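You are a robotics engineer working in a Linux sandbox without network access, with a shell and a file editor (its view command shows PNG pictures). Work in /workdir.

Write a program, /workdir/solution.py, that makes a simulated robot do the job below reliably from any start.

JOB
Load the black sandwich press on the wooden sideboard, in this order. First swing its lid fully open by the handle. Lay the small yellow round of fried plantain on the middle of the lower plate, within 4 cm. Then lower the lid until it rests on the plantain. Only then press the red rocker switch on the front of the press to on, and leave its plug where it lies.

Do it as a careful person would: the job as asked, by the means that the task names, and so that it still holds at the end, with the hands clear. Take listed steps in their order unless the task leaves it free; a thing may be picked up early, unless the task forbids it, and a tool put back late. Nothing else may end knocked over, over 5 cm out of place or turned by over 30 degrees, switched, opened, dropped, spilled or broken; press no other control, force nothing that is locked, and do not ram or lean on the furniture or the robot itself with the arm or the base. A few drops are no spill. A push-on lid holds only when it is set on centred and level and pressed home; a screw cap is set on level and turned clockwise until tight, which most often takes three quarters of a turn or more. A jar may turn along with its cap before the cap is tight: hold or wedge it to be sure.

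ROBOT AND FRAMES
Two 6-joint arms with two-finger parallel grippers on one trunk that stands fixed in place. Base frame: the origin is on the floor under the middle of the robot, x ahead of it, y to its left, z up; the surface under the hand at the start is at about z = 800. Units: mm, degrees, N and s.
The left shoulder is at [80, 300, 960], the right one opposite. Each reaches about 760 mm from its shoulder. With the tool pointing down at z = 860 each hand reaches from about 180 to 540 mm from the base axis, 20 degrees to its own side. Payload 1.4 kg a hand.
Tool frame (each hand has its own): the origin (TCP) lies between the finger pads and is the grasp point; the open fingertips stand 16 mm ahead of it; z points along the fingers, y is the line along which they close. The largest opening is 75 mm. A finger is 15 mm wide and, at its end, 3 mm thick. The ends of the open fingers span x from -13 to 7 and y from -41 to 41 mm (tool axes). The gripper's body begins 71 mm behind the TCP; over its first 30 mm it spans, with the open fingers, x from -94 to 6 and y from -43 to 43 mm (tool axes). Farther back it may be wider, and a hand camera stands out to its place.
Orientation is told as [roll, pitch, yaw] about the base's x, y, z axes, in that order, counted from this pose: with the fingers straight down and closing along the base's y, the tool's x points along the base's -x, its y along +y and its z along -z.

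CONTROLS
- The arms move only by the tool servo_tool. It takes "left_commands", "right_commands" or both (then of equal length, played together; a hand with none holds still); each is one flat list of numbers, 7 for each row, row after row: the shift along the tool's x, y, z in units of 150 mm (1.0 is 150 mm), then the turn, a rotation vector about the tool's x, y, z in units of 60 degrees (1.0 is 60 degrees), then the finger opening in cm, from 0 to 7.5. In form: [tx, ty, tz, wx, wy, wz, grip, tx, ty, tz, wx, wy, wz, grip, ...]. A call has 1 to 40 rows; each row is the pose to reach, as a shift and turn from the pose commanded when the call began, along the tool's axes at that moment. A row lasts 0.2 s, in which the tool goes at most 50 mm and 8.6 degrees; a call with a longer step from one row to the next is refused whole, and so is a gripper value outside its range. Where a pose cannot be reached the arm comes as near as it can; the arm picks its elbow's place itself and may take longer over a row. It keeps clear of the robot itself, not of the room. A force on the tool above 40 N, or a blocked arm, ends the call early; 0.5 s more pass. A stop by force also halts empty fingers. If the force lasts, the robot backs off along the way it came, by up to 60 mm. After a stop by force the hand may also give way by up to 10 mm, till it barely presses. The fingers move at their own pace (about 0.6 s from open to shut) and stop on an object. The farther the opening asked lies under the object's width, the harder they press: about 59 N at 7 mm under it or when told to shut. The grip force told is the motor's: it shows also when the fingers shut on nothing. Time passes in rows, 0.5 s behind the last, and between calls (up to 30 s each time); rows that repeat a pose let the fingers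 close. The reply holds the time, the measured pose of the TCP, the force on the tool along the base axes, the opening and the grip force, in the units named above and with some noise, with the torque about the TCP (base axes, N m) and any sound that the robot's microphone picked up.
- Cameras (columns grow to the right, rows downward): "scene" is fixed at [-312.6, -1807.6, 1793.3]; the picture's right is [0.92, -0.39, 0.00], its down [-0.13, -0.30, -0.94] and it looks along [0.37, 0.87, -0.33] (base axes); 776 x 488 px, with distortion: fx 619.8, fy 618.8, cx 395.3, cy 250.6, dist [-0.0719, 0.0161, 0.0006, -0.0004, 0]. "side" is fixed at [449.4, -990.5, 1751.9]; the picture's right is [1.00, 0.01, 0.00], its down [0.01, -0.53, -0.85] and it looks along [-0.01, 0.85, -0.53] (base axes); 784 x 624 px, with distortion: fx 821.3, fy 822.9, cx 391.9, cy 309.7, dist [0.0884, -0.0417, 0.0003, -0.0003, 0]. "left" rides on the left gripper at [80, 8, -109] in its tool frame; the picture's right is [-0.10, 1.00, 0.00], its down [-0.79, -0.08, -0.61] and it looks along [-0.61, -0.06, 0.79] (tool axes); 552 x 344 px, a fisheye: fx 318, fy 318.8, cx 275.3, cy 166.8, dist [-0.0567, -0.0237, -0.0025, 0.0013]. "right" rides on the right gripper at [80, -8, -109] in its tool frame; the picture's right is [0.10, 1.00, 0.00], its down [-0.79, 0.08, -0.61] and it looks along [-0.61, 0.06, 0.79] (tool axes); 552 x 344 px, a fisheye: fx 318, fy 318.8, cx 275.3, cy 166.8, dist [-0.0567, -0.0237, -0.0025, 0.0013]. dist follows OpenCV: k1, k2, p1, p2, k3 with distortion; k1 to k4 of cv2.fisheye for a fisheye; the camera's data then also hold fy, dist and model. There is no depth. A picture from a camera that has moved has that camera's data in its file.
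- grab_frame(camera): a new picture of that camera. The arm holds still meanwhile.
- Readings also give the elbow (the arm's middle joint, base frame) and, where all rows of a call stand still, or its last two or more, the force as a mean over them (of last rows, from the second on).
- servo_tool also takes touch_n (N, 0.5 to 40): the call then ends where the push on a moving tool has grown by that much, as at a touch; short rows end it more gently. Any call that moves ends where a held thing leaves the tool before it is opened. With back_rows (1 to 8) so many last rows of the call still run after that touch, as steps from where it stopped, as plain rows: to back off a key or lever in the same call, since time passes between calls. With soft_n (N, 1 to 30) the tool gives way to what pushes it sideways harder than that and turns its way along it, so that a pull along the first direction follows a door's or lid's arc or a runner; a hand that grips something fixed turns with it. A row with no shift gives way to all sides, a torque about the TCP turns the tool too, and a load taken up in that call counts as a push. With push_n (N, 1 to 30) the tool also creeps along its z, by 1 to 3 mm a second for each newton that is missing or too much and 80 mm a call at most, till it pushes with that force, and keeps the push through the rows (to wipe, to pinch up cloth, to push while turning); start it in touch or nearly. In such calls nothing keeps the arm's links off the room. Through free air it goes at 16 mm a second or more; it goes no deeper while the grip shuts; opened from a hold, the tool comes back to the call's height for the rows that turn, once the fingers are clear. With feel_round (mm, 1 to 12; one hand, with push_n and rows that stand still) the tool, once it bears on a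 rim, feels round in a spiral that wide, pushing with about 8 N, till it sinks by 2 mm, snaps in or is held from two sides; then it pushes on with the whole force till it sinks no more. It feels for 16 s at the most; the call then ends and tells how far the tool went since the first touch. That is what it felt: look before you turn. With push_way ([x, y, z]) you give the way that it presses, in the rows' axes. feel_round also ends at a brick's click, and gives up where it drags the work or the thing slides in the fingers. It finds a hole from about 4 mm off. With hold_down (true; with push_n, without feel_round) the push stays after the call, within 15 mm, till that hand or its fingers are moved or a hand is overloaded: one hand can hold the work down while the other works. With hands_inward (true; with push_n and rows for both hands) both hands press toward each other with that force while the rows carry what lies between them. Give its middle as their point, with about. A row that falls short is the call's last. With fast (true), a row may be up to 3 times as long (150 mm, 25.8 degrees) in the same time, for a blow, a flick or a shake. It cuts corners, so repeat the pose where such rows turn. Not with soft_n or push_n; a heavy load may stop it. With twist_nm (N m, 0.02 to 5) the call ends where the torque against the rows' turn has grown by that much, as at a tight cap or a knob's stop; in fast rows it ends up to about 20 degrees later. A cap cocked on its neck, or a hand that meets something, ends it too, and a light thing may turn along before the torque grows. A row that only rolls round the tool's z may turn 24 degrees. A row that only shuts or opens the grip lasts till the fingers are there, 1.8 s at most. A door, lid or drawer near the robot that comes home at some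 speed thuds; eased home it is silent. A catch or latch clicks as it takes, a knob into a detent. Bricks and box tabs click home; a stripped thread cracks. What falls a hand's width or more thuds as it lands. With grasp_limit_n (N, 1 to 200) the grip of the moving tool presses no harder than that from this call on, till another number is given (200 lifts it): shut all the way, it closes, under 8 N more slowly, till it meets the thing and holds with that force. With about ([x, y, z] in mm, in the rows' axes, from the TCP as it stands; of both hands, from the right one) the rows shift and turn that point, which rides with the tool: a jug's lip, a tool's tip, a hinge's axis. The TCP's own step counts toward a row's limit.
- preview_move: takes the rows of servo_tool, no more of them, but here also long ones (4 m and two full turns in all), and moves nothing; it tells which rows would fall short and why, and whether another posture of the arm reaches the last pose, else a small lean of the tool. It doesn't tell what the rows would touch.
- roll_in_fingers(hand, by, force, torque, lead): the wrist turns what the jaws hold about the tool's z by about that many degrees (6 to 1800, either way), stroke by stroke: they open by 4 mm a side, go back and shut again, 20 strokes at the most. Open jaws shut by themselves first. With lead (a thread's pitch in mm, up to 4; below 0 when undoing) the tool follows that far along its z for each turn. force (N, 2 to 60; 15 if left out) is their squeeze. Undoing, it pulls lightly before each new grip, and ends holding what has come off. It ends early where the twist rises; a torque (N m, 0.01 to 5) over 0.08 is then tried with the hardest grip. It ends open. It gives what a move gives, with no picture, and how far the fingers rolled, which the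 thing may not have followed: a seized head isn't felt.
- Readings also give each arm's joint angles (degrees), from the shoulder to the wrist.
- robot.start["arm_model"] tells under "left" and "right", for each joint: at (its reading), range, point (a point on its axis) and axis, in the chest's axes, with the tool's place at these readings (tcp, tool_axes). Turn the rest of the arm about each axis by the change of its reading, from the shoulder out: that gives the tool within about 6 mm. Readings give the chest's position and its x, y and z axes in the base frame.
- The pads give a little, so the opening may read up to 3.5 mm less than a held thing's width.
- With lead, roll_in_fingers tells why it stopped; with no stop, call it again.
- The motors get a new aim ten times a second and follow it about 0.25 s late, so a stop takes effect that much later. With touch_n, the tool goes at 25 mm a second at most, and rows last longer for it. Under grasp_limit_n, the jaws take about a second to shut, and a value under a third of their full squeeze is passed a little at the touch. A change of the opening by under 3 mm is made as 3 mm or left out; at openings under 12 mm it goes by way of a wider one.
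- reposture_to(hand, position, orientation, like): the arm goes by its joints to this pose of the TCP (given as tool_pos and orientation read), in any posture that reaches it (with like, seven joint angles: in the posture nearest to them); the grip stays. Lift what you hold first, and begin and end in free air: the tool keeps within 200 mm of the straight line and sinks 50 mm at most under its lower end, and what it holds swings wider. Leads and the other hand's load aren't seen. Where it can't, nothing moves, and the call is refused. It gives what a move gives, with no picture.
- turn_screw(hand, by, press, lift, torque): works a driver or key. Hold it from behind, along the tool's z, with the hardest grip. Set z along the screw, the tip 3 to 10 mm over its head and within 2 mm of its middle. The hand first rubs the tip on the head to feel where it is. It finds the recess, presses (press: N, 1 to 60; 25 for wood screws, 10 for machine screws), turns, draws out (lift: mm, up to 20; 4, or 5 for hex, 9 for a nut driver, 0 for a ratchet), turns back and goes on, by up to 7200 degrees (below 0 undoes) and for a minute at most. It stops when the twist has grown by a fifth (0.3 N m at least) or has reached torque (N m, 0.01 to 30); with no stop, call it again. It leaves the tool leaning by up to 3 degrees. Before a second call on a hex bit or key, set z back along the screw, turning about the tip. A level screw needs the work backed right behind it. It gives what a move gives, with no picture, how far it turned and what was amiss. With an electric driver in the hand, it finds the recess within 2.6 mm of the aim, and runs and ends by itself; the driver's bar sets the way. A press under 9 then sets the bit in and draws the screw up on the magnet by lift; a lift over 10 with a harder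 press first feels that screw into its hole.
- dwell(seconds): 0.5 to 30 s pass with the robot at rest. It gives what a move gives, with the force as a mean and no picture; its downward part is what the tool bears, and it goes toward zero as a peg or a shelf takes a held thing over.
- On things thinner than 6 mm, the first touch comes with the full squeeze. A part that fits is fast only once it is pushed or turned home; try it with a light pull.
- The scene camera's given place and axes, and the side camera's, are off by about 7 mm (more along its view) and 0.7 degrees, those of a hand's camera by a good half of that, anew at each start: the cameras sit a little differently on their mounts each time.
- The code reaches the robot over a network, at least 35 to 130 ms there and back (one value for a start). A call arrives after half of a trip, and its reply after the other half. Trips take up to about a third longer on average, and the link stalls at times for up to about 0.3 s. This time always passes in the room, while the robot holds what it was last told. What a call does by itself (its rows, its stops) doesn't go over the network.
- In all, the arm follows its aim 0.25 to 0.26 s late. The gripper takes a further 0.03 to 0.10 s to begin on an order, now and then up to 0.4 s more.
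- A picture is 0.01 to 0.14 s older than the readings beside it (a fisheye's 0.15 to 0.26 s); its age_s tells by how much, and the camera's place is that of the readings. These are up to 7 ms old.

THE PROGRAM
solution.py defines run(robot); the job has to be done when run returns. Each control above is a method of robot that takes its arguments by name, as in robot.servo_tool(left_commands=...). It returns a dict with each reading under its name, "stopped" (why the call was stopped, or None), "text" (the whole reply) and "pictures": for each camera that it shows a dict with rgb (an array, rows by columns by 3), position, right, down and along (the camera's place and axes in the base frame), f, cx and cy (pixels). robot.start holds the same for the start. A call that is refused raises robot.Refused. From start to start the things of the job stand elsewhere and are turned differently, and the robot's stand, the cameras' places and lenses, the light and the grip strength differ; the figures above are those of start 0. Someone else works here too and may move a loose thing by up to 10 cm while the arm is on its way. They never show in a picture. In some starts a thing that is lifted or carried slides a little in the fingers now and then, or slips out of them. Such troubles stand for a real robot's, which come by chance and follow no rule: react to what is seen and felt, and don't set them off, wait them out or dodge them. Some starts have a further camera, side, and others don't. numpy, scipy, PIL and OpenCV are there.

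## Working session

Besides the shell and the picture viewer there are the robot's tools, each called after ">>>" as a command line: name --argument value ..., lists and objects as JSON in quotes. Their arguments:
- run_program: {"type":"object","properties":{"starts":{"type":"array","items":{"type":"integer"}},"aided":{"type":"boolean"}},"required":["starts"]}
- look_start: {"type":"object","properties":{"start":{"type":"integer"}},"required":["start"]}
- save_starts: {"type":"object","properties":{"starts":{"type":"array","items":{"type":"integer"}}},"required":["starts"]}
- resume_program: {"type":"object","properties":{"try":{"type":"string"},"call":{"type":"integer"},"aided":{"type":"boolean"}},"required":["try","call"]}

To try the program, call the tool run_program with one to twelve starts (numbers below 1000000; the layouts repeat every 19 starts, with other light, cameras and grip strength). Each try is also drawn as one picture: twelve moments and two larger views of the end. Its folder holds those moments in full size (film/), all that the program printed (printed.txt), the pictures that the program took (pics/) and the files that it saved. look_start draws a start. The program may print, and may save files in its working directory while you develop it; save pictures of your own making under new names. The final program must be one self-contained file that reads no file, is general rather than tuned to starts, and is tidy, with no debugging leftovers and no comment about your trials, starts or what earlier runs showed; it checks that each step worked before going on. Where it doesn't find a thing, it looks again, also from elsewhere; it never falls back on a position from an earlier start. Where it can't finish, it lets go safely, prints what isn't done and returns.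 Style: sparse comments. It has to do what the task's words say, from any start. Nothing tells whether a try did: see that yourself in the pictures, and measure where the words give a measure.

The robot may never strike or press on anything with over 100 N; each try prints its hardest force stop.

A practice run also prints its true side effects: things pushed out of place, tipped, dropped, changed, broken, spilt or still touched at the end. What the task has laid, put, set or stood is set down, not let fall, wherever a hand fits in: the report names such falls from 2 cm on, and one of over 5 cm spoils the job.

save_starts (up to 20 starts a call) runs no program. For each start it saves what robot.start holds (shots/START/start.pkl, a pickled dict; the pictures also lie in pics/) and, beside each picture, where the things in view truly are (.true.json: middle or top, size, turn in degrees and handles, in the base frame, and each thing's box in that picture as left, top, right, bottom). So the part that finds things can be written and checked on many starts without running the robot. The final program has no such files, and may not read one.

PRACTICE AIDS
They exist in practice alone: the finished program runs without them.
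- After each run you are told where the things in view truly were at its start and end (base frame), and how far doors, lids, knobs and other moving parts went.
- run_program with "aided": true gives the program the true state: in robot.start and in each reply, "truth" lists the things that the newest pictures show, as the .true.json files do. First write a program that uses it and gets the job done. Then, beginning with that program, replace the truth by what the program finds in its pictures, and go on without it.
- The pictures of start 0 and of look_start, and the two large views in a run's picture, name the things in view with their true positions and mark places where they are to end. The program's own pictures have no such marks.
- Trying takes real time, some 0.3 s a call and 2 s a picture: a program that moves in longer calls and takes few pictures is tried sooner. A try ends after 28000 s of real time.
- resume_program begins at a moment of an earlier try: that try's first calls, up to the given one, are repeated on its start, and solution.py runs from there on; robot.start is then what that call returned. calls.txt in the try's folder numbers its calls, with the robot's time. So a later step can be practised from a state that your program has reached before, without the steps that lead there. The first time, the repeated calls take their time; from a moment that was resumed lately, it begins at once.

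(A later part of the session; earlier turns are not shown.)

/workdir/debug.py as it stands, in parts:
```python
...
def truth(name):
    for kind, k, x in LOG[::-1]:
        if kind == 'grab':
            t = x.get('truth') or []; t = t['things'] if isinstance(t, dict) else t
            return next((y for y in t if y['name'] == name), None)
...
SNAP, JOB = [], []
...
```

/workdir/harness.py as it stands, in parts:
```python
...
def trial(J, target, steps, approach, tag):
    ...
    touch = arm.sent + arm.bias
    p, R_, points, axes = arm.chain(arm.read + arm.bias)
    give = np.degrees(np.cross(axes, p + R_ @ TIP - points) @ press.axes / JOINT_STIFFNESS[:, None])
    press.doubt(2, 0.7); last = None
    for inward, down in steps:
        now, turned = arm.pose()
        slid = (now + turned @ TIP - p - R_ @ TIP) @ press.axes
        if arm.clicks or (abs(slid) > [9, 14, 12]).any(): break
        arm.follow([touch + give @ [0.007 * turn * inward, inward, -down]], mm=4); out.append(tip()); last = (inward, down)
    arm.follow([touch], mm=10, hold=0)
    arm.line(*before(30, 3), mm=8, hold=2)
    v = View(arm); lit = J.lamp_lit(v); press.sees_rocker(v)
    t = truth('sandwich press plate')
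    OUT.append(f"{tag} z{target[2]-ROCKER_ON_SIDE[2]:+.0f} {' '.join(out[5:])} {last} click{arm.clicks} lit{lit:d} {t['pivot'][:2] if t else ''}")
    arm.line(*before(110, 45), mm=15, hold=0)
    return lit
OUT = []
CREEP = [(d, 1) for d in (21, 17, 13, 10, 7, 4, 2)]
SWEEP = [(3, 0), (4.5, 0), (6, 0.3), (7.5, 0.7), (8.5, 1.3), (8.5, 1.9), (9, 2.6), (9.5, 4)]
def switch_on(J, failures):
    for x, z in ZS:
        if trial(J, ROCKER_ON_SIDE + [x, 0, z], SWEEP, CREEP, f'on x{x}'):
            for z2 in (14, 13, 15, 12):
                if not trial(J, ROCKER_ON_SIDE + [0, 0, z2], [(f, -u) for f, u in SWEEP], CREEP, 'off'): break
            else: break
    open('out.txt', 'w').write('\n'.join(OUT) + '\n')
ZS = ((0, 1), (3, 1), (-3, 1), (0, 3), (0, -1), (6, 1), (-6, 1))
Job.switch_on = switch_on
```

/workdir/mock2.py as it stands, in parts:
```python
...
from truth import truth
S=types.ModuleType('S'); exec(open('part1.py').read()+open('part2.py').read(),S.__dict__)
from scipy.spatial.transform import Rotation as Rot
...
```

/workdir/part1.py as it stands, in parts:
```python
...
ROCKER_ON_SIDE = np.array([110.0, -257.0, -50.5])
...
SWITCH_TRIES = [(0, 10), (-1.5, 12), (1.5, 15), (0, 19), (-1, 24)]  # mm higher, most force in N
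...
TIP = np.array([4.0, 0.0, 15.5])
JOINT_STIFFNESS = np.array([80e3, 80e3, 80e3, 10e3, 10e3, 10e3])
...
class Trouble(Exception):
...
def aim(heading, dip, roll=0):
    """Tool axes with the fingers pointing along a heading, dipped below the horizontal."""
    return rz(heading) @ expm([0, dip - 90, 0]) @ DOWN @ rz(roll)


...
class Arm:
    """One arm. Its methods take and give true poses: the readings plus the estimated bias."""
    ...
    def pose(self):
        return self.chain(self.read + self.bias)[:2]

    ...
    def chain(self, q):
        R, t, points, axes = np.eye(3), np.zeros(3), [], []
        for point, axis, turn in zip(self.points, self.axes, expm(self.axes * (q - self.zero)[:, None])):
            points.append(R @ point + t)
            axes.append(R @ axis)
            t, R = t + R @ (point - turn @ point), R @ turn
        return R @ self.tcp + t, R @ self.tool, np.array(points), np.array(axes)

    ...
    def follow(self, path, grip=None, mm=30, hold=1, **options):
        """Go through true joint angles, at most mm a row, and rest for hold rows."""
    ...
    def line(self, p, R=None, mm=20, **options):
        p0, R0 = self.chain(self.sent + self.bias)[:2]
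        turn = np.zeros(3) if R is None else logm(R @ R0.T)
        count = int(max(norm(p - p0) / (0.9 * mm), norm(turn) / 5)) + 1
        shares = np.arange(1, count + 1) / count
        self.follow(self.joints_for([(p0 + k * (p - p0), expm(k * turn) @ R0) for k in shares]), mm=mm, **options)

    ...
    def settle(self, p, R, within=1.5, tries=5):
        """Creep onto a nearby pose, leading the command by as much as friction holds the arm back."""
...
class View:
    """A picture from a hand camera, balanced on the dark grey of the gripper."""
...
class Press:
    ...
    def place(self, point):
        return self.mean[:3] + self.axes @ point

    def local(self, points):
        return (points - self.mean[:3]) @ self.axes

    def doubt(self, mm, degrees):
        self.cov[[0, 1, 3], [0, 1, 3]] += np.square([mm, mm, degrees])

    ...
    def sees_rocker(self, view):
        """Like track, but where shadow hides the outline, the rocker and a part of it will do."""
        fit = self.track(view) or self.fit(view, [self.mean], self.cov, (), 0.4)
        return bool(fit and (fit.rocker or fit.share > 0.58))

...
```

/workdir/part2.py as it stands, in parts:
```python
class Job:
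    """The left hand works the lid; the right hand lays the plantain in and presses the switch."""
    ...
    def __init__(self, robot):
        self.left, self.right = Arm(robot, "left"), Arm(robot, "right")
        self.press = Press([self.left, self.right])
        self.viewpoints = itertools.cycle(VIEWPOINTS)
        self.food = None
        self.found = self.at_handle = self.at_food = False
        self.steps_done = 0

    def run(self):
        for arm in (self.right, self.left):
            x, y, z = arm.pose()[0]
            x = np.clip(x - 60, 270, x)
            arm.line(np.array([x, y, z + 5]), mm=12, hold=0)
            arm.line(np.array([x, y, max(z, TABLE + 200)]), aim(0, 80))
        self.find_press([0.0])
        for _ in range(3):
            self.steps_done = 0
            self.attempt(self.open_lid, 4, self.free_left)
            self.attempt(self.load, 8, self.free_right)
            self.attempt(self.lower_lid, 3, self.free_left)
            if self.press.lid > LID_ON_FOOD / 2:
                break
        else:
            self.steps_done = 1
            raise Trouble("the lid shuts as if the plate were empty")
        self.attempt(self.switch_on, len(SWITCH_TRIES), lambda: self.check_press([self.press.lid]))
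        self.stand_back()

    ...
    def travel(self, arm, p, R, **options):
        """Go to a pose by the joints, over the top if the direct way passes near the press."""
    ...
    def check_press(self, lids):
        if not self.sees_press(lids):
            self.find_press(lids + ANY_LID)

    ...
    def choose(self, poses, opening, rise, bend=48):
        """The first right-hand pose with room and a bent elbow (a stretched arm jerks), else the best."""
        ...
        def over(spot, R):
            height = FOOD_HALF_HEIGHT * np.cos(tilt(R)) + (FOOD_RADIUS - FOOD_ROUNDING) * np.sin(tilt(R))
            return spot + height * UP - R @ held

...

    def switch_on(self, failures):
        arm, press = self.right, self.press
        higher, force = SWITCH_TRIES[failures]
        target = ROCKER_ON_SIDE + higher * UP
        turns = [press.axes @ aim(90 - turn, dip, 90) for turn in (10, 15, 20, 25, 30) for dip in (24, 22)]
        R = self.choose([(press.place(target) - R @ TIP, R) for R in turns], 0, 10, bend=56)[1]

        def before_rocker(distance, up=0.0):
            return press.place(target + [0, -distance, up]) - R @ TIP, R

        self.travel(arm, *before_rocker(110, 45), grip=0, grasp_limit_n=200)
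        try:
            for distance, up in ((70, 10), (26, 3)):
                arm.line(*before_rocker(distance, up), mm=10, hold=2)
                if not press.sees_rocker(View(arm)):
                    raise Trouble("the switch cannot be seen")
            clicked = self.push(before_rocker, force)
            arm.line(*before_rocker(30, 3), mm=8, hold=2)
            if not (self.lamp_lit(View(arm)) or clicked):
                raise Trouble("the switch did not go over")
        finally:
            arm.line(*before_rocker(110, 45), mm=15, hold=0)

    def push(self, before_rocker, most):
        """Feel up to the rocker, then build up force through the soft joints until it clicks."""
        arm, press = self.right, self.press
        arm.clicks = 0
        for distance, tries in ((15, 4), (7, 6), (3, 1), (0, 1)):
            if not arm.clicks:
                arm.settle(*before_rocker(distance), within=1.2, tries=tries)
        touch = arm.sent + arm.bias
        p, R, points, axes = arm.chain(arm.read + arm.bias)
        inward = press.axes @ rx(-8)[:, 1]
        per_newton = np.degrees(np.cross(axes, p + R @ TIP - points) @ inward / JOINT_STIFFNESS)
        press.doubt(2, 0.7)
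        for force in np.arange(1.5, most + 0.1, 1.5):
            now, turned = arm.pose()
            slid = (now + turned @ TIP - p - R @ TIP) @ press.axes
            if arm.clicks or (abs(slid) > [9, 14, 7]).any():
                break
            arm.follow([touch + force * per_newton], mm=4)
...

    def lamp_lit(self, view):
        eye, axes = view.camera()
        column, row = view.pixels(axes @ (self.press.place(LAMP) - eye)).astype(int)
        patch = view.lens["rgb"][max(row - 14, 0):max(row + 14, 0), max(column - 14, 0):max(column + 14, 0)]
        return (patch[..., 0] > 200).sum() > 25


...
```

```bash
cd /workdir && for s in 15 34 102; do echo $s; grep "^on" runs/019_start$s/out.txt; grep "^off" runs/019_start$s/out.txt | grep -o "lit." | tr '\n' ' '; echo; done
```

```text
15
on x0 turn25 z+1 (0,-4,1) (2,-3,1) | (4,-2,2) (4,-2,3) (5,-1,4) (5,-1,4) (6,-1,5) (6,-1,1) (1,4,-7) (9, 2.6) click1 lit1 [597.0, 301.0]
on x3 turn30 z+1 (5,-3,1) (6,-3,0) | (8,-2,2) (11,2,7) (11,3,7) (12,5,8) (11,5,7) (11,5,7) (11,5,7) (11,6,6) (9.5, 4) click0 lit0 [596.0, 302.0]
on x-3 turn25 z+1 (-1,-4,1) (-1,-2,1) | (1,-1,3) (1,-1,4) (2,0,6) (3,1,7) (3,1,6) (2,-0,-3) (-6,8,-9) (9, 2.6) click1 lit1 [596.0, 302.0]
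on x0 turn30 z+3 (3,-4,5) (2,-3,1) | (4,-2,3) (6,-1,6) (5,-0,6) (7,0,8) (7,0,7) (6,0,4) (4,-1,-4) (-11,12,-16) (9.5, 4) click1 lit1 [596.0, 303.0]
on x0 turn30 z-1 (3,-5,0) (4,-3,-1) | (6,-2,1) (7,-1,3) (7,-0,3) (8,0,4) (7,0,2) (6,0,-2) (-6,10,-13) (9, 2.6) click0 lit0 [595.0, 304.0]
on x6 turn25 z+1 (7,-3,1) (7,-3,1) | (9,-1,2) (12,2,5) (11,3,5) (12,4,5) (12,5,5) (12,5,5) (12,6,4) (12,6,3) (9.5, 4) click0 lit0 [595.0, 304.0]
on x-6 turn25 z+1 (-5,-4,2) (-4,-2,1) | (-7,1,-1) (-8,2,-1) (-10,3,-1) (-15,8,-3) (7.5, 0.7) click1 lit1 [595.0, 304.0]
lit0 lit1 lit0 lit1 lit0 lit1 lit0 
34
on x0 turn30 z+1 (5,-4,0) (5,-4,0) | (6,-3,1) (8,-0,4) (8,1,4) (8,2,4) (8,2,4) (8,2,3) (8,2,3) (8,3,2) (9.5, 4) click0 lit0 [597.0, 301.0]
on x3 turn30 z+1 (6,-5,0) (6,-3,0) | (6,-1,2) (7,-1,3) (8,-0,4) (9,1,5) (9,2,6) (9,2,6) (9,2,5) (9,2,4) (9.5, 4) click0 lit0 [597.0, 301.0]
on x-3 turn25 z+1 (0,-4,2) (-1,-2,1) | (0,-1,2) (1,-1,3) (3,0,5) (2,0,5) (1,1,2) (-8,8,-7) (8.5, 1.9) click1 lit1 [597.0, 301.0]
on x0 turn30 z+3 (4,-5,4) (3,-3,3) | (5,-2,3) (6,-2,6) (7,-1,6) (8,1,8) (8,2,8) (8,2,7) (9,3,7) (9,4,6) (9.5, 4) click0 lit0 [596.0, 301.0]
on x0 turn30 z-1 (3,-4,0) (5,-3,-1) | (8,-1,3) (8,-1,4) (9,1,6) (9,2,6) (10,3,6) (10,3,6) (10,3,5) (10,4,4) (9.5, 4) click0 lit0 [596.0, 302.0]
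on x6 turn25 z+1 (8,-2,0) (8,-2,0) | (9,-1,1) (10,-1,3) (11,2,5) (11,3,5) (11,5,5) (12,5,5) (12,6,5) (12,7,2) (9.5, 4) click0 lit0 [596.0, 302.0]
on x-6 turn25 z+1 (-5,-4,0) (-4,-2,1) | (-6,-0,2) (-10,3,1) (4.5, 0) click1 lit1 [596.0, 302.0]
lit1 lit0 lit0 
102
on x0 turn20 z+1 (0,-4,-0) (0,-4,-0) | (2,-3,1) (4,-2,3) (4,-1,4) (4,-1,5) (5,-0,3) (4,-1,-1) (-3,6,-9) (-10,12,-16) (9.5, 4) click0 lit0 [597.0, 251.0]
on x3 turn20 z+1 (2,-5,-0) (5,-3,2) | (5,-2,3) (7,-1,6) (7,-1,5) (7,-0,5) (5,-0,1) (5,-0,-1) (-1,5,-7) (9, 2.6) click1 lit1 [596.0, 251.0]
on x-3 turn20 z+1 (-3,-4,1) (-2,-4,-1) | (2,-3,3) (2,-2,4) (2,-1,4) (3,-1,5) (2,-1,1) (1,-1,-1) (-7,7,-11) (-12,13,-16) (9.5, 4) click0 lit0 [596.0, 252.0]
on x0 turn20 z+3 (-0,-4,3) (1,-3,3) | (4,-1,6) (5,-1,6) (5,-0,6) (6,1,6) (5,1,5) (4,1,2) (0,2,-5) (-10,14,-17) (9.5, 4) click1 lit1 [596.0, 253.0]
on x0 turn25 z-1 (5,-4,-0) (-1,-1,-8) | (-4,4,-8) (-4,5,-8) (-5,6,-8) (-5,7,-8) (-5,7,-9) (-6,7,-10) (-12,12,-15) (9, 2.6) click0 lit0 [595.0, 253.0]
on x6 turn20 z+1 (4,-5,-1) (9,-2,6) | (11,3,9) (12,4,9) (11,5,9) (11,6,8) (12,7,8) (12,7,6) (12,8,2) (12,8,-8) (9.5, 4) click0 lit0 [595.0, 253.0]
on x-6 turn20 z+1 (-4,-4,1) (-5,-3,1) | (-7,-1,1) (-10,0,0) (-12,1,-1) (-13,2,-2) (-13,8,-6) (8.5, 1.3) click1 lit1 [595.0, 254.0]
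lit0 lit0 lit0 
```

```bash
cd /workdir && python - <<'E'
p=open('part2.py').read()
a=p.index("    def switch_on(self"); b=p.index("    def lamp_lit(")
p=p[:a]+'''    def switch_on(self, failures):
        arm, press = self.right, self.press
        turns = [press.axes @ aim(90 - turn, dip, 90) for turn in (10, 15, 20, 25, 30) for dip in (24, 22)]
        R = self.choose([(press.place(ROCKER_ON_SIDE) - R @ TIP, R) for R in turns], 0, 10, bend=56)[1]
        slant = R[:, 2] @ press.axes[:, 0]
        spot = ROCKER_ON_SIDE + [7 * slant - 4, 0, 0] + self.nudge

        def before_rocker(distance, up=0.0):
            return press.place(spot + [0, -distance, up]) - R @ TIP, R

        self.travel(arm, *before_rocker(110, 45), grip=0, grasp_limit_n=200)
        try:
            for distance, up in ((70, 10), (26, 3)):
                arm.line(*before_rocker(distance, up), mm=10, hold=2)
                if not press.sees_rocker(View(arm)):
                    raise Trouble("the switch cannot be seen")
            arm.clicks = 0
            for distance in (21, 17, 13, 10, 7, 4, 2):
                arm.settle(*before_rocker(distance), tries=1)
            slid = self.push(spot, SWITCH_FORCES[failures])
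            arm.line(*before_rocker(30, 3), mm=8, hold=2)
            if not (self.lamp_lit(View(arm)) or arm.clicks):
                self.nudge = np.clip(self.nudge + self.better_aim(slid), -6, 6)
                raise Trouble("the switch did not go over")
        finally:
            arm.line(*before_rocker(110, 45), mm=15, hold=0)

    def push(self, spot, most):
        """Build up force through the soft joints, holding the tip on its spot, then work it lower."""
        arm, press = self.right, self.press

        def tip():
            p, R = arm.pose()
            return press.local(p + R @ TIP)

        touch, start, aside = arm.sent + arm.bias, tip(), np.zeros(3)
        points, axes = arm.chain(arm.read + arm.bias)[2:]
        give = np.degrees(np.cross(axes, press.place(start) - points) @ press.axes / JOINT_STIFFNESS[:, None])
        press.doubt(2, 0.7)
        for inward, lower in [(f, 1) for f in np.arange(3, most, 1.5)] + [(most, z) for z in (1, 3, 5, 7, 9)]:
            if arm.clicks or tip()[1] - start[1] > 7:
                break
            aside -= 0.12 * (tip() - spot - [1.5, 0, -lower]) * [1, 0, 1]
            arm.follow([touch + give @ (aside + [0, inward, -0.08 * inward])], mm=4)
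        slid = tip() - start
        arm.follow([touch], mm=10, hold=0)
        return slid

    @staticmethod
    def better_aim(slid):
        """Aim lower if the tip held still in vain, else away from the edge that it slid over."""
        if slid[1] < 6:
            return [0, 0, -2]
        if slid[0] > 2:
            return [-4, 0, 0]
        return [0, 0, 1.5] if slid[2] < slid[0] else [3, 0, 0]

'''+p[b:]
p=p.replace("len(SWITCH_TRIES)","len(SWITCH_FORCES)")
p=p.replace("        self.food = None\n","        self.food, self.nudge = None, np.zeros(3)\n")
open('part2.py','w').write(p)
p=open('part1.py').read()
a=p.index("SWITCH_TRIES"); b=p.index("\n",a)
p=p[:a]+"SWITCH_FORCES = (9, 9.5, 10.5, 10.5, 12, 14, 17, 21)"+p[b:]
open('part1.py','w').write(p)
h=open('harness.py').read()
h=h[:h.index('OUT = []')]+'''OUT = []
CREEP = [(d, 1) for d in (21, 17, 13, 10, 7, 4, 2)]
SWEEP = [(3, 0), (4.5, 0), (6, 0.3), (7.5, 0.7), (8.5, 1.3), (8.5, 1.9), (9, 2.6), (9.5, 4)]
_on, _send, TR = Job.switch_on, Arm.send, []
def send(s, rows, o):
    _send(s, rows, o)
    p, Q = s.pose(); t = JOB[-1].press.local(p + Q @ TIP) - ROCKER_ON_SIDE
    if t[1] > -7.5: TR.append('(%.0f,%.0f,%.0f)' % tuple(t) + '*' * s.clicks)
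Arm.send = send
def switch_on(J, failures):
    for n in range(6):
        J.nudge = np.zeros(3)
        for f in range(4):
            TR.clear()
            try: _on(J, f); ok = 'OK'
            except Trouble as e: ok = 'FAIL'; J.check_press([J.press.lid])
            OUT.append(f"on {n}.{f} {ok} {' '.join(TR[-13:-1])} {J.nudge} {truth('sandwich press plate')['pivot'][:2]}")
            if ok == 'OK': break
        else: break
        for x2, z2 in ((-2, 14), (-4, 13), (0, 15), (-3, 12), (-5, 14)):
            if not trial(J, ROCKER_ON_SIDE + [x2, 0, z2], [(f, -u) for f, u in SWEEP], CREEP, 'off'): break
        else: break
    open('out.txt', 'w').write('\\n'.join(OUT) + '\\n')
Job.switch_on = switch_on
'''
h=h.replace("0.007 * turn * inward","0.003 * turn * inward")
open('harness.py','w').write(h)
E
cat part1.py part2.py debug.py harness.py > solution.py; export OMP_NUM_THREADS=1; python mock2.py 15 | tail -2
```

```text
15 [597. 301.] ok ['110:16/48', '48:42/34', '63:50/22'] tilt 14 off 8 61 478 {'r0': 117, 'wall': 105, 'lantern': 135, 'radio': 88, 'arms': 69, 'l0': 71, 'r1': 12, 'r2': 129, 'l2': 61, 'r3': 11, 'r4': 38}
```

>>> run_program --starts '[15,34,102,104,108]' --aided true

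```text
start 15: the program ran to its end; ended at 558 s after 368 calls; force stops 0; side effects: none; picture: runs/020_start15/film.png
truly, at the start (base frame, mm): sandwich press plate middle [572.0, 163.0, 893.0], turned to -0.0 degrees (shut 0.0, open 100.0); fried plantain round middle [535.0, -167.0, 811.0], turned 1.0 degrees; sandwich press switch middle [661.0, 31.0, 828.0], turned to -7.0 degrees (shut -7.0, open 7.0); sandwich press plug middle [479.0, 370.0, 821.0], turned -90.0 degrees; sandwich press cord middle [503.0, 344.0, 837.0]; lantern switch middle [536.0, 480.0, 835.0], turned to -0.0 degrees (shut 0.0, open 44.0); sandwich press middle [576.0, 185.0, 834.0], turned -10.0 degrees; coin middle [444.0, -604.0, 811.0], turned 129.0 degrees; lantern bail middle [554.0, 480.0, 978.0], turned to 0.1 degrees (shut -80.0, open 80.0); trinket dish middle [460.0, -620.0, 812.0], turned 90.0 degrees; door key middle [460.0, -620.0, 812.0], turned 120.0 degrees; radio volume knob middle [596.0, -568.0, 856.0], turned to 0.0 degrees (shut 0.0, open 270.0); radio middle [652.0, -521.0, 896.0], turned -95.0 degrees; coin middle [482.0, -620.0, 809.0], turned 170.0 degrees; storm lantern middle [600.0, 480.0, 897.0], turned -90.0 degrees; coin middle [448.0, -640.0, 809.0], turned 90.0 degrees
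truly, at the end (base frame, mm): sandwich press plate middle [574.0, 172.0, 904.0], turned to 4.5 degrees (shut 0.0, open 100.0); fried plantain round middle [560.0, 157.0, 869.0], turned 30.0 degrees; sandwich press switch middle [668.0, 42.0, 828.0], turned to -7.0 degrees (shut -7.0, open 7.0); sandwich press cord middle [497.0, 348.0, 832.0]; sandwich press plug middle [475.0, 370.0, 821.0], turned -90.0 degrees; sandwich press middle [577.0, 192.0, 834.0], turned -8.0 degrees; lantern bail middle [554.0, 480.0, 978.0], turned to 0.1 degrees (shut -80.0, open 80.0); radio middle [652.0, -521.0, 896.0], turned -95.0 degrees; lantern switch middle [536.0, 480.0, 835.0], turned to -0.0 degrees (shut 0.0, open 44.0); storm lantern middle [600.0, 480.0, 897.0], turned -90.0 degrees; top sideboard drawer middle [514.0, 0.0, 630.0], slid to 0.0 (shut 0.0, open 308.0); radio volume knob middle [596.0, -568.0, 856.0], turned to 0.0 degrees (shut 0.0, open 270.0); storm lantern plug middle [788.0, 350.0, 1000.0], turned -90.0 degrees
truly, parts that move: sandwich press plate turns from 0 (shut) to 100 (open) degrees: -0 at the start, -0 to 100 on the way, 4.5 at the end; sandwich press switch turns from -7 (shut) to 7 (open) degrees: -7 at the start, -7 to 7 on the way, -7 at the end; lantern switch turns from 0 (shut) to 44 (open) degrees: -0 at the start, -0 to -0 on the way, -0 at the end; lantern bail turns from -80 (shut) to 80 (open) degrees: 0.1 at the start, 0.1 to 0.1 on the way, 0.1 at the end; radio volume knob turns from 0 (shut) to 270 (open) degrees: 0 at the start, 0 to 0 on the way, 0 at the end; radio tuning knob turns from 0 (shut) to 270 (open) degrees: 0 at the start, 0 to 0 on the way, 0 at the end; top sideboard drawer slides from 0 (shut) to 308 (open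) mm: 0 at the start, 0 to 0 on the way, 0 at the end; middle sideboard drawer slides from 0 (shut) to 308 (open) mm: 0 at the start, 0 to 0 on the way, 0 at the end
The press is loaded, shut on the plantain and switched on.

start 34: the program ran to its end; ended at 442 s after 290 calls; force stops 0; side effects: none; picture: runs/020_start34/film.png
truly, at the start (base frame, mm): sandwich press plate middle [572.0, 163.0, 893.0], turned to -0.0 degrees (shut 0.0, open 100.0); fried plantain round middle [535.0, -167.0, 811.0], turned 1.0 degrees; sandwich press switch middle [661.0, 31.0, 828.0], turned to -7.0 degrees (shut -7.0, open 7.0); sandwich press plug middle [479.0, 370.0, 821.0], turned -90.0 degrees; sandwich press cord middle [503.0, 344.0, 837.0]; lantern switch middle [536.0, 480.0, 835.0], turned to -0.0 degrees (shut 0.0, open 44.0); sandwich press middle [576.0, 185.0, 834.0], turned -10.0 degrees; coin middle [444.0, -604.0, 811.0], turned 129.0 degrees; lantern bail middle [554.0, 480.0, 978.0], turned to 0.1 degrees (shut -80.0, open 80.0); trinket dish middle [460.0, -620.0, 812.0], turned 90.0 degrees; door key middle [460.0, -620.0, 812.0], turned 120.0 degrees; radio volume knob middle [596.0, -568.0, 856.0], turned to 0.0 degrees (shut 0.0, open 270.0); radio middle [652.0, -521.0, 896.0], turned -95.0 degrees; coin middle [482.0, -620.0, 809.0], turned 170.0 degrees; storm lantern middle [600.0, 480.0, 897.0], turned -90.0 degrees; coin middle [448.0, -640.0, 809.0], turned 90.0 degrees
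truly, at the end (base frame, mm): sandwich press plate middle [573.0, 166.0, 904.0], turned to 4.6 degrees (shut 0.0, open 100.0); fried plantain round middle [562.0, 156.0, 869.0], turned 27.0 degrees; sandwich press switch middle [663.0, 34.0, 828.0], turned to -7.0 degrees (shut -7.0, open 7.0); sandwich press cord middle [502.0, 345.0, 837.0]; sandwich press plug middle [478.0, 370.0, 821.0], turned -90.0 degrees; sandwich press middle [576.0, 187.0, 834.0], turned -9.0 degrees; lantern bail middle [554.0, 480.0, 978.0], turned to 0.1 degrees (shut -80.0, open 80.0); radio middle [652.0, -521.0, 896.0], turned -95.0 degrees; lantern switch middle [536.0, 480.0, 835.0], turned to -0.0 degrees (shut 0.0, open 44.0); storm lantern middle [600.0, 480.0, 897.0], turned -90.0 degrees; radio volume knob middle [596.0, -568.0, 856.0], turned to 0.0 degrees (shut 0.0, open 270.0); storm lantern plug middle [788.0, 350.0, 1000.0], turned -90.0 degrees
truly, parts that move: sandwich press plate turns from 0 (shut) to 100 (open) degrees: -0 at the start, -0 to 100 on the way, 4.6 at the end; sandwich press switch turns from -7 (shut) to 7 (open) degrees: -7 at the start, -7 to 7 on the way, -7 at the end; lantern switch turns from 0 (shut) to 44 (open) degrees: -0 at the start, -0 to -0 on the way, -0 at the end; lantern bail turns from -80 (shut) to 80 (open) degrees: 0.1 at the start, 0.1 to 0.1 on the way, 0.1 at the end; radio volume knob turns from 0 (shut) to 270 (open) degrees: 0 at the start, 0 to 0 on the way, 0 at the end; radio tuning knob turns from 0 (shut) to 270 (open) degrees: 0 at the start, 0 to 0 on the way, 0 at the end; top sideboard drawer slides from 0 (shut) to 308 (open) mm: 0 at the start, 0 to 0 on the way, 0 at the end
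The press is loaded, shut on the plantain and switched on.

start 102: the program ran to its end; ended at 504 s after 324 calls; force stops 0; side effects: none; picture: runs/020_start102/film.png
truly, at the start (base frame, mm): sandwich press plate middle [572.0, 113.0, 893.0], turned to -0.0 degrees (shut 0.0, open 100.0); fried plantain round middle [481.0, -203.0, 811.0], turned -162.0 degrees; sandwich press switch middle [661.0, -19.0, 828.0], turned to -7.0 degrees (shut -7.0, open 7.0); sandwich press plug middle [479.0, 320.0, 821.0], turned -90.0 degrees; sandwich press cord middle [503.0, 294.0, 837.0]; lantern switch middle [536.0, 430.0, 835.0], turned to -0.0 degrees (shut 0.0, open 44.0); lantern bail middle [554.0, 430.0, 978.0], turned to 0.1 degrees (shut -80.0, open 80.0); storm lantern middle [600.0, 430.0, 897.0], turned -90.0 degrees; sandwich press middle [576.0, 135.0, 834.0], turned -10.0 degrees; coin middle [444.0, -654.0, 811.0], turned 129.0 degrees; radio middle [652.0, -571.0, 896.0], turned -95.0 degrees; top sideboard drawer middle [514.0, -50.0, 630.0], slid to 0.0 (shut 0.0, open 308.0); radio volume knob middle [596.0, -618.0, 856.0], turned to 0.0 degrees (shut 0.0, open 270.0); trinket dish middle [460.0, -670.0, 812.0], turned 90.0 degrees; door key middle [460.0, -670.0, 812.0], turned 120.0 degrees; coin middle [482.0, -670.0, 809.0], turned 170.0 degrees
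truly, at the end (base frame, mm): sandwich press plate middle [574.0, 123.0, 905.0], turned to 4.9 degrees (shut 0.0, open 100.0); fried plantain round middle [572.0, 121.0, 869.0], turned -132.0 degrees; sandwich press switch middle [669.0, -6.0, 828.0], turned to -6.9 degrees (shut -7.0, open 7.0); sandwich press plug middle [472.0, 319.0, 819.0], turned -79.0 degrees; sandwich press cord middle [494.0, 292.0, 822.0]; sandwich press middle [577.0, 144.0, 834.0], turned -7.0 degrees; lantern bail middle [554.0, 430.0, 978.0], turned to 0.1 degrees (shut -80.0, open 80.0); radio middle [652.0, -571.0, 896.0], turned -95.0 degrees; storm lantern middle [600.0, 430.0, 897.0], turned -90.0 degrees; top sideboard drawer middle [514.0, -50.0, 630.0], slid to 0.0 (shut 0.0, open 308.0); radio volume knob middle [596.0, -618.0, 856.0], turned to 0.0 degrees (shut 0.0, open 270.0); storm lantern plug middle [788.0, 300.0, 1000.0], turned -90.0 degrees
truly, parts that move: sandwich press plate turns from 0 (shut) to 100 (open) degrees: -0 at the start, -0 to 100 on the way, 4.9 at the end; sandwich press switch turns from -7 (shut) to 7 (open) degrees: -7 at the start, -7 to 7 on the way, -6.9 at the end; lantern switch turns from 0 (shut) to 44 (open) degrees: -0 at the start, -0 to -0 on the way, -0 at the end; lantern bail turns from -80 (shut) to 80 (open) degrees: 0.1 at the start, 0.1 to 0.1 on the way, 0.1 at the end; top sideboard drawer slides from 0 (shut) to 308 (open) mm: 0 at the start, 0 to 0 on the way, 0 at the end; radio volume knob turns from 0 (shut) to 270 (open) degrees: 0 at the start, 0 to 0 on the way, 0 at the end; radio tuning knob turns from 0 (shut) to 270 (open) degrees: 0 at the start, 0 to 0 on the way, 0 at the end
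The press is loaded, shut on the plantain and switched on.

start 104: the program ran to its end; ended at 544 s after 348 calls; force stops 0; side effects: none; picture: runs/020_start104/film.png
truly, at the start (base frame, mm): sandwich press plate middle [522.0, 113.0, 893.0], turned to -0.0 degrees (shut 0.0, open 100.0); fried plantain round middle [516.0, -196.0, 811.0], turned 174.0 degrees; sandwich press switch middle [611.0, -19.0, 828.0], turned to -7.0 degrees (shut -7.0, open 7.0); sandwich press plug middle [429.0, 320.0, 821.0], turned -90.0 degrees; sandwich press cord middle [453.0, 294.0, 837.0]; lantern switch middle [486.0, 430.0, 835.0], turned to -0.0 degrees (shut 0.0, open 44.0); lantern bail middle [504.0, 430.0, 978.0], turned to 0.1 degrees (shut -80.0, open 80.0); storm lantern middle [550.0, 430.0, 897.0], turned -90.0 degrees; sandwich press middle [526.0, 135.0, 834.0], turned -10.0 degrees; radio middle [602.0, -571.0, 896.0], turned -95.0 degrees; radio volume knob middle [546.0, -618.0, 856.0], turned to 0.0 degrees (shut 0.0, open 270.0); coin middle [394.0, -654.0, 811.0], turned 129.0 degrees; top sideboard drawer middle [464.0, -50.0, 630.0], slid to 0.0 (shut 0.0, open 308.0); trinket dish middle [410.0, -670.0, 812.0], turned 90.0 degrees; door key middle [410.0, -670.0, 812.0], turned 120.0 degrees; coin middle [432.0, -670.0, 809.0], turned 170.0 degrees
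truly, at the end (base frame, mm): sandwich press plate middle [525.0, 128.0, 904.0], turned to 4.6 degrees (shut 0.0, open 100.0); fried plantain round middle [520.0, 125.0, 869.0], turned -154.0 degrees; sandwich press switch middle [624.0, 3.0, 828.0], turned to -6.9 degrees (shut -7.0, open 7.0); sandwich press cord middle [441.0, 295.0, 823.0]; sandwich press middle [527.0, 149.0, 834.0], turned -5.0 degrees; lantern bail middle [504.0, 430.0, 978.0], turned to 0.1 degrees (shut -80.0, open 80.0); radio middle [602.0, -571.0, 896.0], turned -95.0 degrees; lantern switch middle [486.0, 430.0, 835.0], turned to -0.0 degrees (shut 0.0, open 44.0); storm lantern middle [550.0, 430.0, 897.0], turned -90.0 degrees; top sideboard drawer middle [464.0, -50.0, 630.0], slid to 0.0 (shut 0.0, open 308.0); radio volume knob middle [546.0, -618.0, 856.0], turned to 0.0 degrees (shut 0.0, open 270.0); storm lantern plug middle [738.0, 300.0, 1000.0], turned -90.0 degrees
truly, parts that move: sandwich press plate turns from 0 (shut) to 100 (open) degrees: -0 at the start, -0 to 100 on the way, 4.6 at the end; sandwich press switch turns from -7 (shut) to 7 (open) degrees: -7 at the start, -7 to 7 on the way, -6.9 at the end; lantern switch turns from 0 (shut) to 44 (open) degrees: -0 at the start, -0 to -0 on the way, -0 at the end; lantern bail turns from -80 (shut) to 80 (open) degrees: 0.1 at the start, 0.1 to 0.1 on the way, 0.1 at the end; radio volume knob turns from 0 (shut) to 270 (open) degrees: 0 at the start, 0 to 0 on the way, 0 at the end; top sideboard drawer slides from 0 (shut) to 308 (open) mm: 0 at the start, 0 to 0 on the way, 0 at the end; radio tuning knob turns from 0 (shut) to 270 (open) degrees: 0 at the start, 0 to 0 on the way, 0 at the end; middle sideboard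 drawer slides from 0 (shut) to 308 (open) mm: 0 at the start, 0 to 0 on the way, 0 at the end
The press is loaded, shut on the plantain and switched on.

start 108: the program ran to its end; ended at 535 s after 352 calls; force stops 0; side effects: none; picture: runs/020_start108/film.png
truly, at the start (base frame, mm): sandwich press plate middle [522.0, 113.0, 893.0], turned to -0.0 degrees (shut 0.0, open 100.0); fried plantain round middle [383.0, -227.0, 811.0], turned 13.0 degrees; sandwich press switch middle [611.0, -19.0, 828.0], turned to -7.0 degrees (shut -7.0, open 7.0); sandwich press plug middle [429.0, 320.0, 821.0], turned -90.0 degrees; sandwich press cord middle [453.0, 294.0, 837.0]; lantern switch middle [486.0, 430.0, 835.0], turned to -0.0 degrees (shut 0.0, open 44.0); lantern bail middle [504.0, 430.0, 978.0], turned to 0.1 degrees (shut -80.0, open 80.0); storm lantern middle [550.0, 430.0, 897.0], turned -90.0 degrees; sandwich press middle [526.0, 135.0, 834.0], turned -10.0 degrees; radio middle [602.0, -571.0, 896.0], turned -95.0 degrees; radio volume knob middle [546.0, -618.0, 856.0], turned to 0.0 degrees (shut 0.0, open 270.0); top sideboard drawer middle [464.0, -50.0, 630.0], slid to 0.0 (shut 0.0, open 308.0); coin middle [394.0, -654.0, 811.0], turned 129.0 degrees; trinket dish middle [410.0, -670.0, 812.0], turned 90.0 degrees; door key middle [410.0, -670.0, 812.0], turned 120.0 degrees; coin middle [432.0, -670.0, 809.0], turned 170.0 degrees
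truly, at the end (base frame, mm): sandwich press plate middle [525.0, 132.0, 905.0], turned to 5.0 degrees (shut 0.0, open 100.0); fried plantain round middle [523.0, 129.0, 869.0], turned 49.0 degrees; sandwich press switch middle [626.0, 7.0, 828.0], turned to -6.9 degrees (shut -7.0, open 7.0); sandwich press plug middle [422.0, 319.0, 819.0], turned -79.0 degrees; sandwich press cord middle [439.0, 297.0, 823.0]; sandwich press middle [527.0, 152.0, 834.0], turned -5.0 degrees; lantern bail middle [504.0, 430.0, 978.0], turned to 0.1 degrees (shut -80.0, open 80.0); radio middle [602.0, -571.0, 896.0], turned -95.0 degrees; lantern switch middle [486.0, 430.0, 835.0], turned to -0.0 degrees (shut 0.0, open 44.0); storm lantern middle [550.0, 430.0, 897.0], turned -90.0 degrees; top sideboard drawer middle [464.0, -50.0, 630.0], slid to 0.0 (shut 0.0, open 308.0); radio volume knob middle [546.0, -618.0, 856.0], turned to 0.0 degrees (shut 0.0, open 270.0); storm lantern plug middle [738.0, 300.0, 1000.0], turned -90.0 degrees
truly, parts that move: sandwich press plate turns from 0 (shut) to 100 (open) degrees: -0 at the start, -0 to 100 on the way, 5 at the end; sandwich press switch turns from -7 (shut) to 7 (open) degrees: -7 at the start, -7 to 7 on the way, -6.9 at the end; lantern switch turns from 0 (shut) to 44 (open) degrees: -0 at the start, -0 to -0 on the way, -0 at the end; lantern bail turns from -80 (shut) to 80 (open) degrees: 0.1 at the start, 0.1 to 0.1 on the way, 0.1 at the end; radio volume knob turns from 0 (shut) to 270 (open) degrees: 0 at the start, 0 to 0 on the way, 0 at the end; top sideboard drawer slides from 0 (shut) to 308 (open) mm: 0 at the start, 0 to 0 on the way, 0 at the end; radio tuning knob turns from 0 (shut) to 270 (open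) degrees: 0 at the start, 0 to 0 on the way, 0 at the end; middle sideboard drawer slides from 0 (shut) to 308 (open) mm: 0 at the start, 0 to 0 on the way, 0 at the end
The press is loaded, shut on the plantain and switched on.
```

```bash
cd /workdir && for s in 15 34 102 104 108; do echo $s; grep "^on" runs/020_start$s/out.txt; done
```

```text
15
on 0.0 OK (-1,-4,-0) (0,-3,0) (-1,-3,-1) (-1,-2,-1) (-1,-2,-0) (-1,-1,-1) (-1,-0,-0) (-1,-1,-0) (-4,1,-4)* [0. 0. 0.] [596.0, 302.0]
on 1.0 OK (-1,-6,-1) (-1,-4,-0) (-1,-3,1) (-0,-2,0) (-0,-1,-0) (-1,-1,-1) (-3,2,-4)* [0. 0. 0.] [596.0, 303.0]
on 2.0 OK (-1,-7,1) (-0,-4,-0) (-1,-3,-0) (-5,0,-2) (-7,2,-2) (-7,2,-2) (-7,2,-2) (-8,5,-3)* [0. 0. 0.] [595.0, 303.0]
on 3.0 OK (-1,-3,1) (-2,-2,-1) (-1,-1,0) (-1,-0,0) (-1,0,1) (-3,2,-3)* [0. 0. 0.] [595.0, 305.0]
on 4.0 OK (-2,-4,-0) (-1,-2,-1) (-1,-1,-1) (-0,-0,0) (-0,-0,0) (-1,1,1) (-1,1,1) (-1,1,-1) (-8,9,-6)* [0. 0. 0.] [594.0, 306.0]
on 5.0 OK (-2,-7,-1) (-1,-4,2) (0,-3,0) (-0,-1,-1) (1,-0,-1) (0,0,-1) (0,1,-1) (-9,10,-5)* [0. 0. 0.] [593.0, 308.0]
34
on 0.0 OK (-0,-7,-1) (-2,-4,-1) (1,-3,1) (1,-2,-1) (-7,5,-7)* [0. 0. 0.] [597.0, 301.0]
on 1.0 OK (-1,-3,0) (1,-3,0) (-0,-2,-0) (-7,4,-6)* [0. 0. 0.] [597.0, 301.0]
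on 2.0 OK (-0,-7,1) (0,-4,1) (1,-4,0) (-1,-1,-4)* [0. 0. 0.] [596.0, 301.0]
on 3.0 OK (0,-7,1) (-1,-5,-0) (0,-3,-0) (0,-2,-1) (-2,0,-3)* [0. 0. 0.] [596.0, 303.0]
on 4.0 OK (-0,-6,0) (-2,-3,0) (-1,-3,0) (-1,-2,-0) (-2,-2,-0) (-8,5,-6)* [0. 0. 0.] [596.0, 303.0]
on 5.0 OK (-1,-7,1) (-1,-4,-2) (2,-3,-1) (0,-0,-1)* [0. 0. 0.] [596.0, 303.0]
102
on 0.0 OK (1,-5,2) (3,-4,2) (-0,-3,-3) (-0,-2,-2) (-3,0,-3)* [0. 0. 0.] [596.0, 251.0]
on 1.0 OK (-1,-7,2) (0,-5,0) (1,-5,0) (0,-3,-1) (0,-3,-1) (-1,-2,-1) (-1,-1,-1) (-6,4,-5)* [0. 0. 0.] [595.0, 253.0]
on 2.0 OK (1,-4,1) (2,-4,0) (-1,-3,-2) (-1,-2,-2) (-0,-1,-1) (-0,-1,-1) (-10,8,-6)* [0. 0. 0.] [595.0, 255.0]
on 3.0 OK (-1,-4,0) (-1,-4,-4) (-3,-1,-4) (-3,0,-4) (-3,1,-4) (-3,1,-3) (-4,4,-4)* [0. 0. 0.] [594.0, 256.0]
on 4.0 OK (-2,-7,1) (-1,-4,4) (2,-4,-0) (1,-3,-1) (0,-2,-1) (-0,-1,-3) (-5,5,-5)* [0. 0. 0.] [593.0, 257.0]
on 5.0 OK (-2,-7,1) (1,-5,1) (2,-4,1) (-0,-3,-3) (-1,-2,-3) (-1,-1,-3) (-5,4,-5)* [0. 0. 0.] [592.0, 259.0]
104
on 0.0 OK (-4,-6,-1) (-3,-4,-1) (-2,-4,-0) (-1,-3,-1) (-1,-2,-1) (-1,-2,-0) (-2,-1,-0) (-3,2,-1)* [0. 0. 0.] [546.0, 252.0]
on 1.0 OK (-3,-7,-1) (-0,-5,-0) (-0,-5,-1) (-1,-4,-1) (-1,-3,-1) (-1,-2,-1) (-4,1,-2)* [0. 0. 0.] [544.0, 256.0]
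on 2.0 OK (-1,-7,-0) (-1,-5,-1) (0,-5,-1) (1,-4,-1) (1,-4,-1) (0,-3,-0) (-9,6,-7)* [0. 0. 0.] [543.0, 259.0]
on 3.0 OK (-3,-6,-0) (-0,-5,-1) (0,-5,-1) (0,-4,-2) (-0,-4,-1) (0,-3,-1) (-1,-1,-1)* [0. 0. 0.] [541.0, 261.0]
on 4.0 OK (1,-6,-2) (1,-5,-1) (1,-4,-1) (0,-4,-2) (-2,-1,-1)* [0. 0. 0.] [541.0, 263.0]
on 5.0 OK (-2,-7,-1) (-1,-5,1) (0,-5,-1) (0,-4,-0) (-0,-3,-0) (-0,-3,-1) (-2,-0,-2)* [0. 0. 0.] [539.0, 265.0]
108
on 0.0 OK (-3,-7,-0) (-2,-6,-1) (1,-6,-2) (1,-5,-0) (0,-4,-0) (-4,-2,-3)* [0. 0. 0.] [547.0, 251.0]
on 1.0 OK (-4,-7,-2) (-1,-6,-1) (-0,-6,-1) (-1,-5,-2) (-2,-4,-1) (-2,-3,-1) (-2,-3,-1) (-4,1,-3)* [0. 0. 0.] [545.0, 255.0]
on 2.0 OK (-3,-7,-0) (-1,-5,0) (0,-5,0) (0,-3,-0) (-1,-3,-2) (-2,-2,-2) (-3,0,-2)* [0. 0. 0.] [542.0, 260.0]
on 3.0 OK (-1,-7,0) (-1,-5,-0) (1,-5,1) (-0,-4,-2) (-2,-3,-2) (-2,-3,-2) (-3,0,-2)* [0. 0. 0.] [541.0, 262.0]
on 4.0 OK (-3,-7,-0) (-1,-6,-1) (0,-5,-1) (0,-4,-1) (-0,-4,-1) (-0,-3,-1) (-1,-2,-1) (-7,6,-6)* [0. 0. 0.] [540.0, 264.0]
on 5.0 OK (-1,-7,0) (-1,-5,1) (0,-5,0) (0,-4,-1) (-0,-3,-1) (-1,-2,-1) (-1,-2,-1) (-7,5,-6)* [0. 0. 0.] [538.0, 267.0]
```

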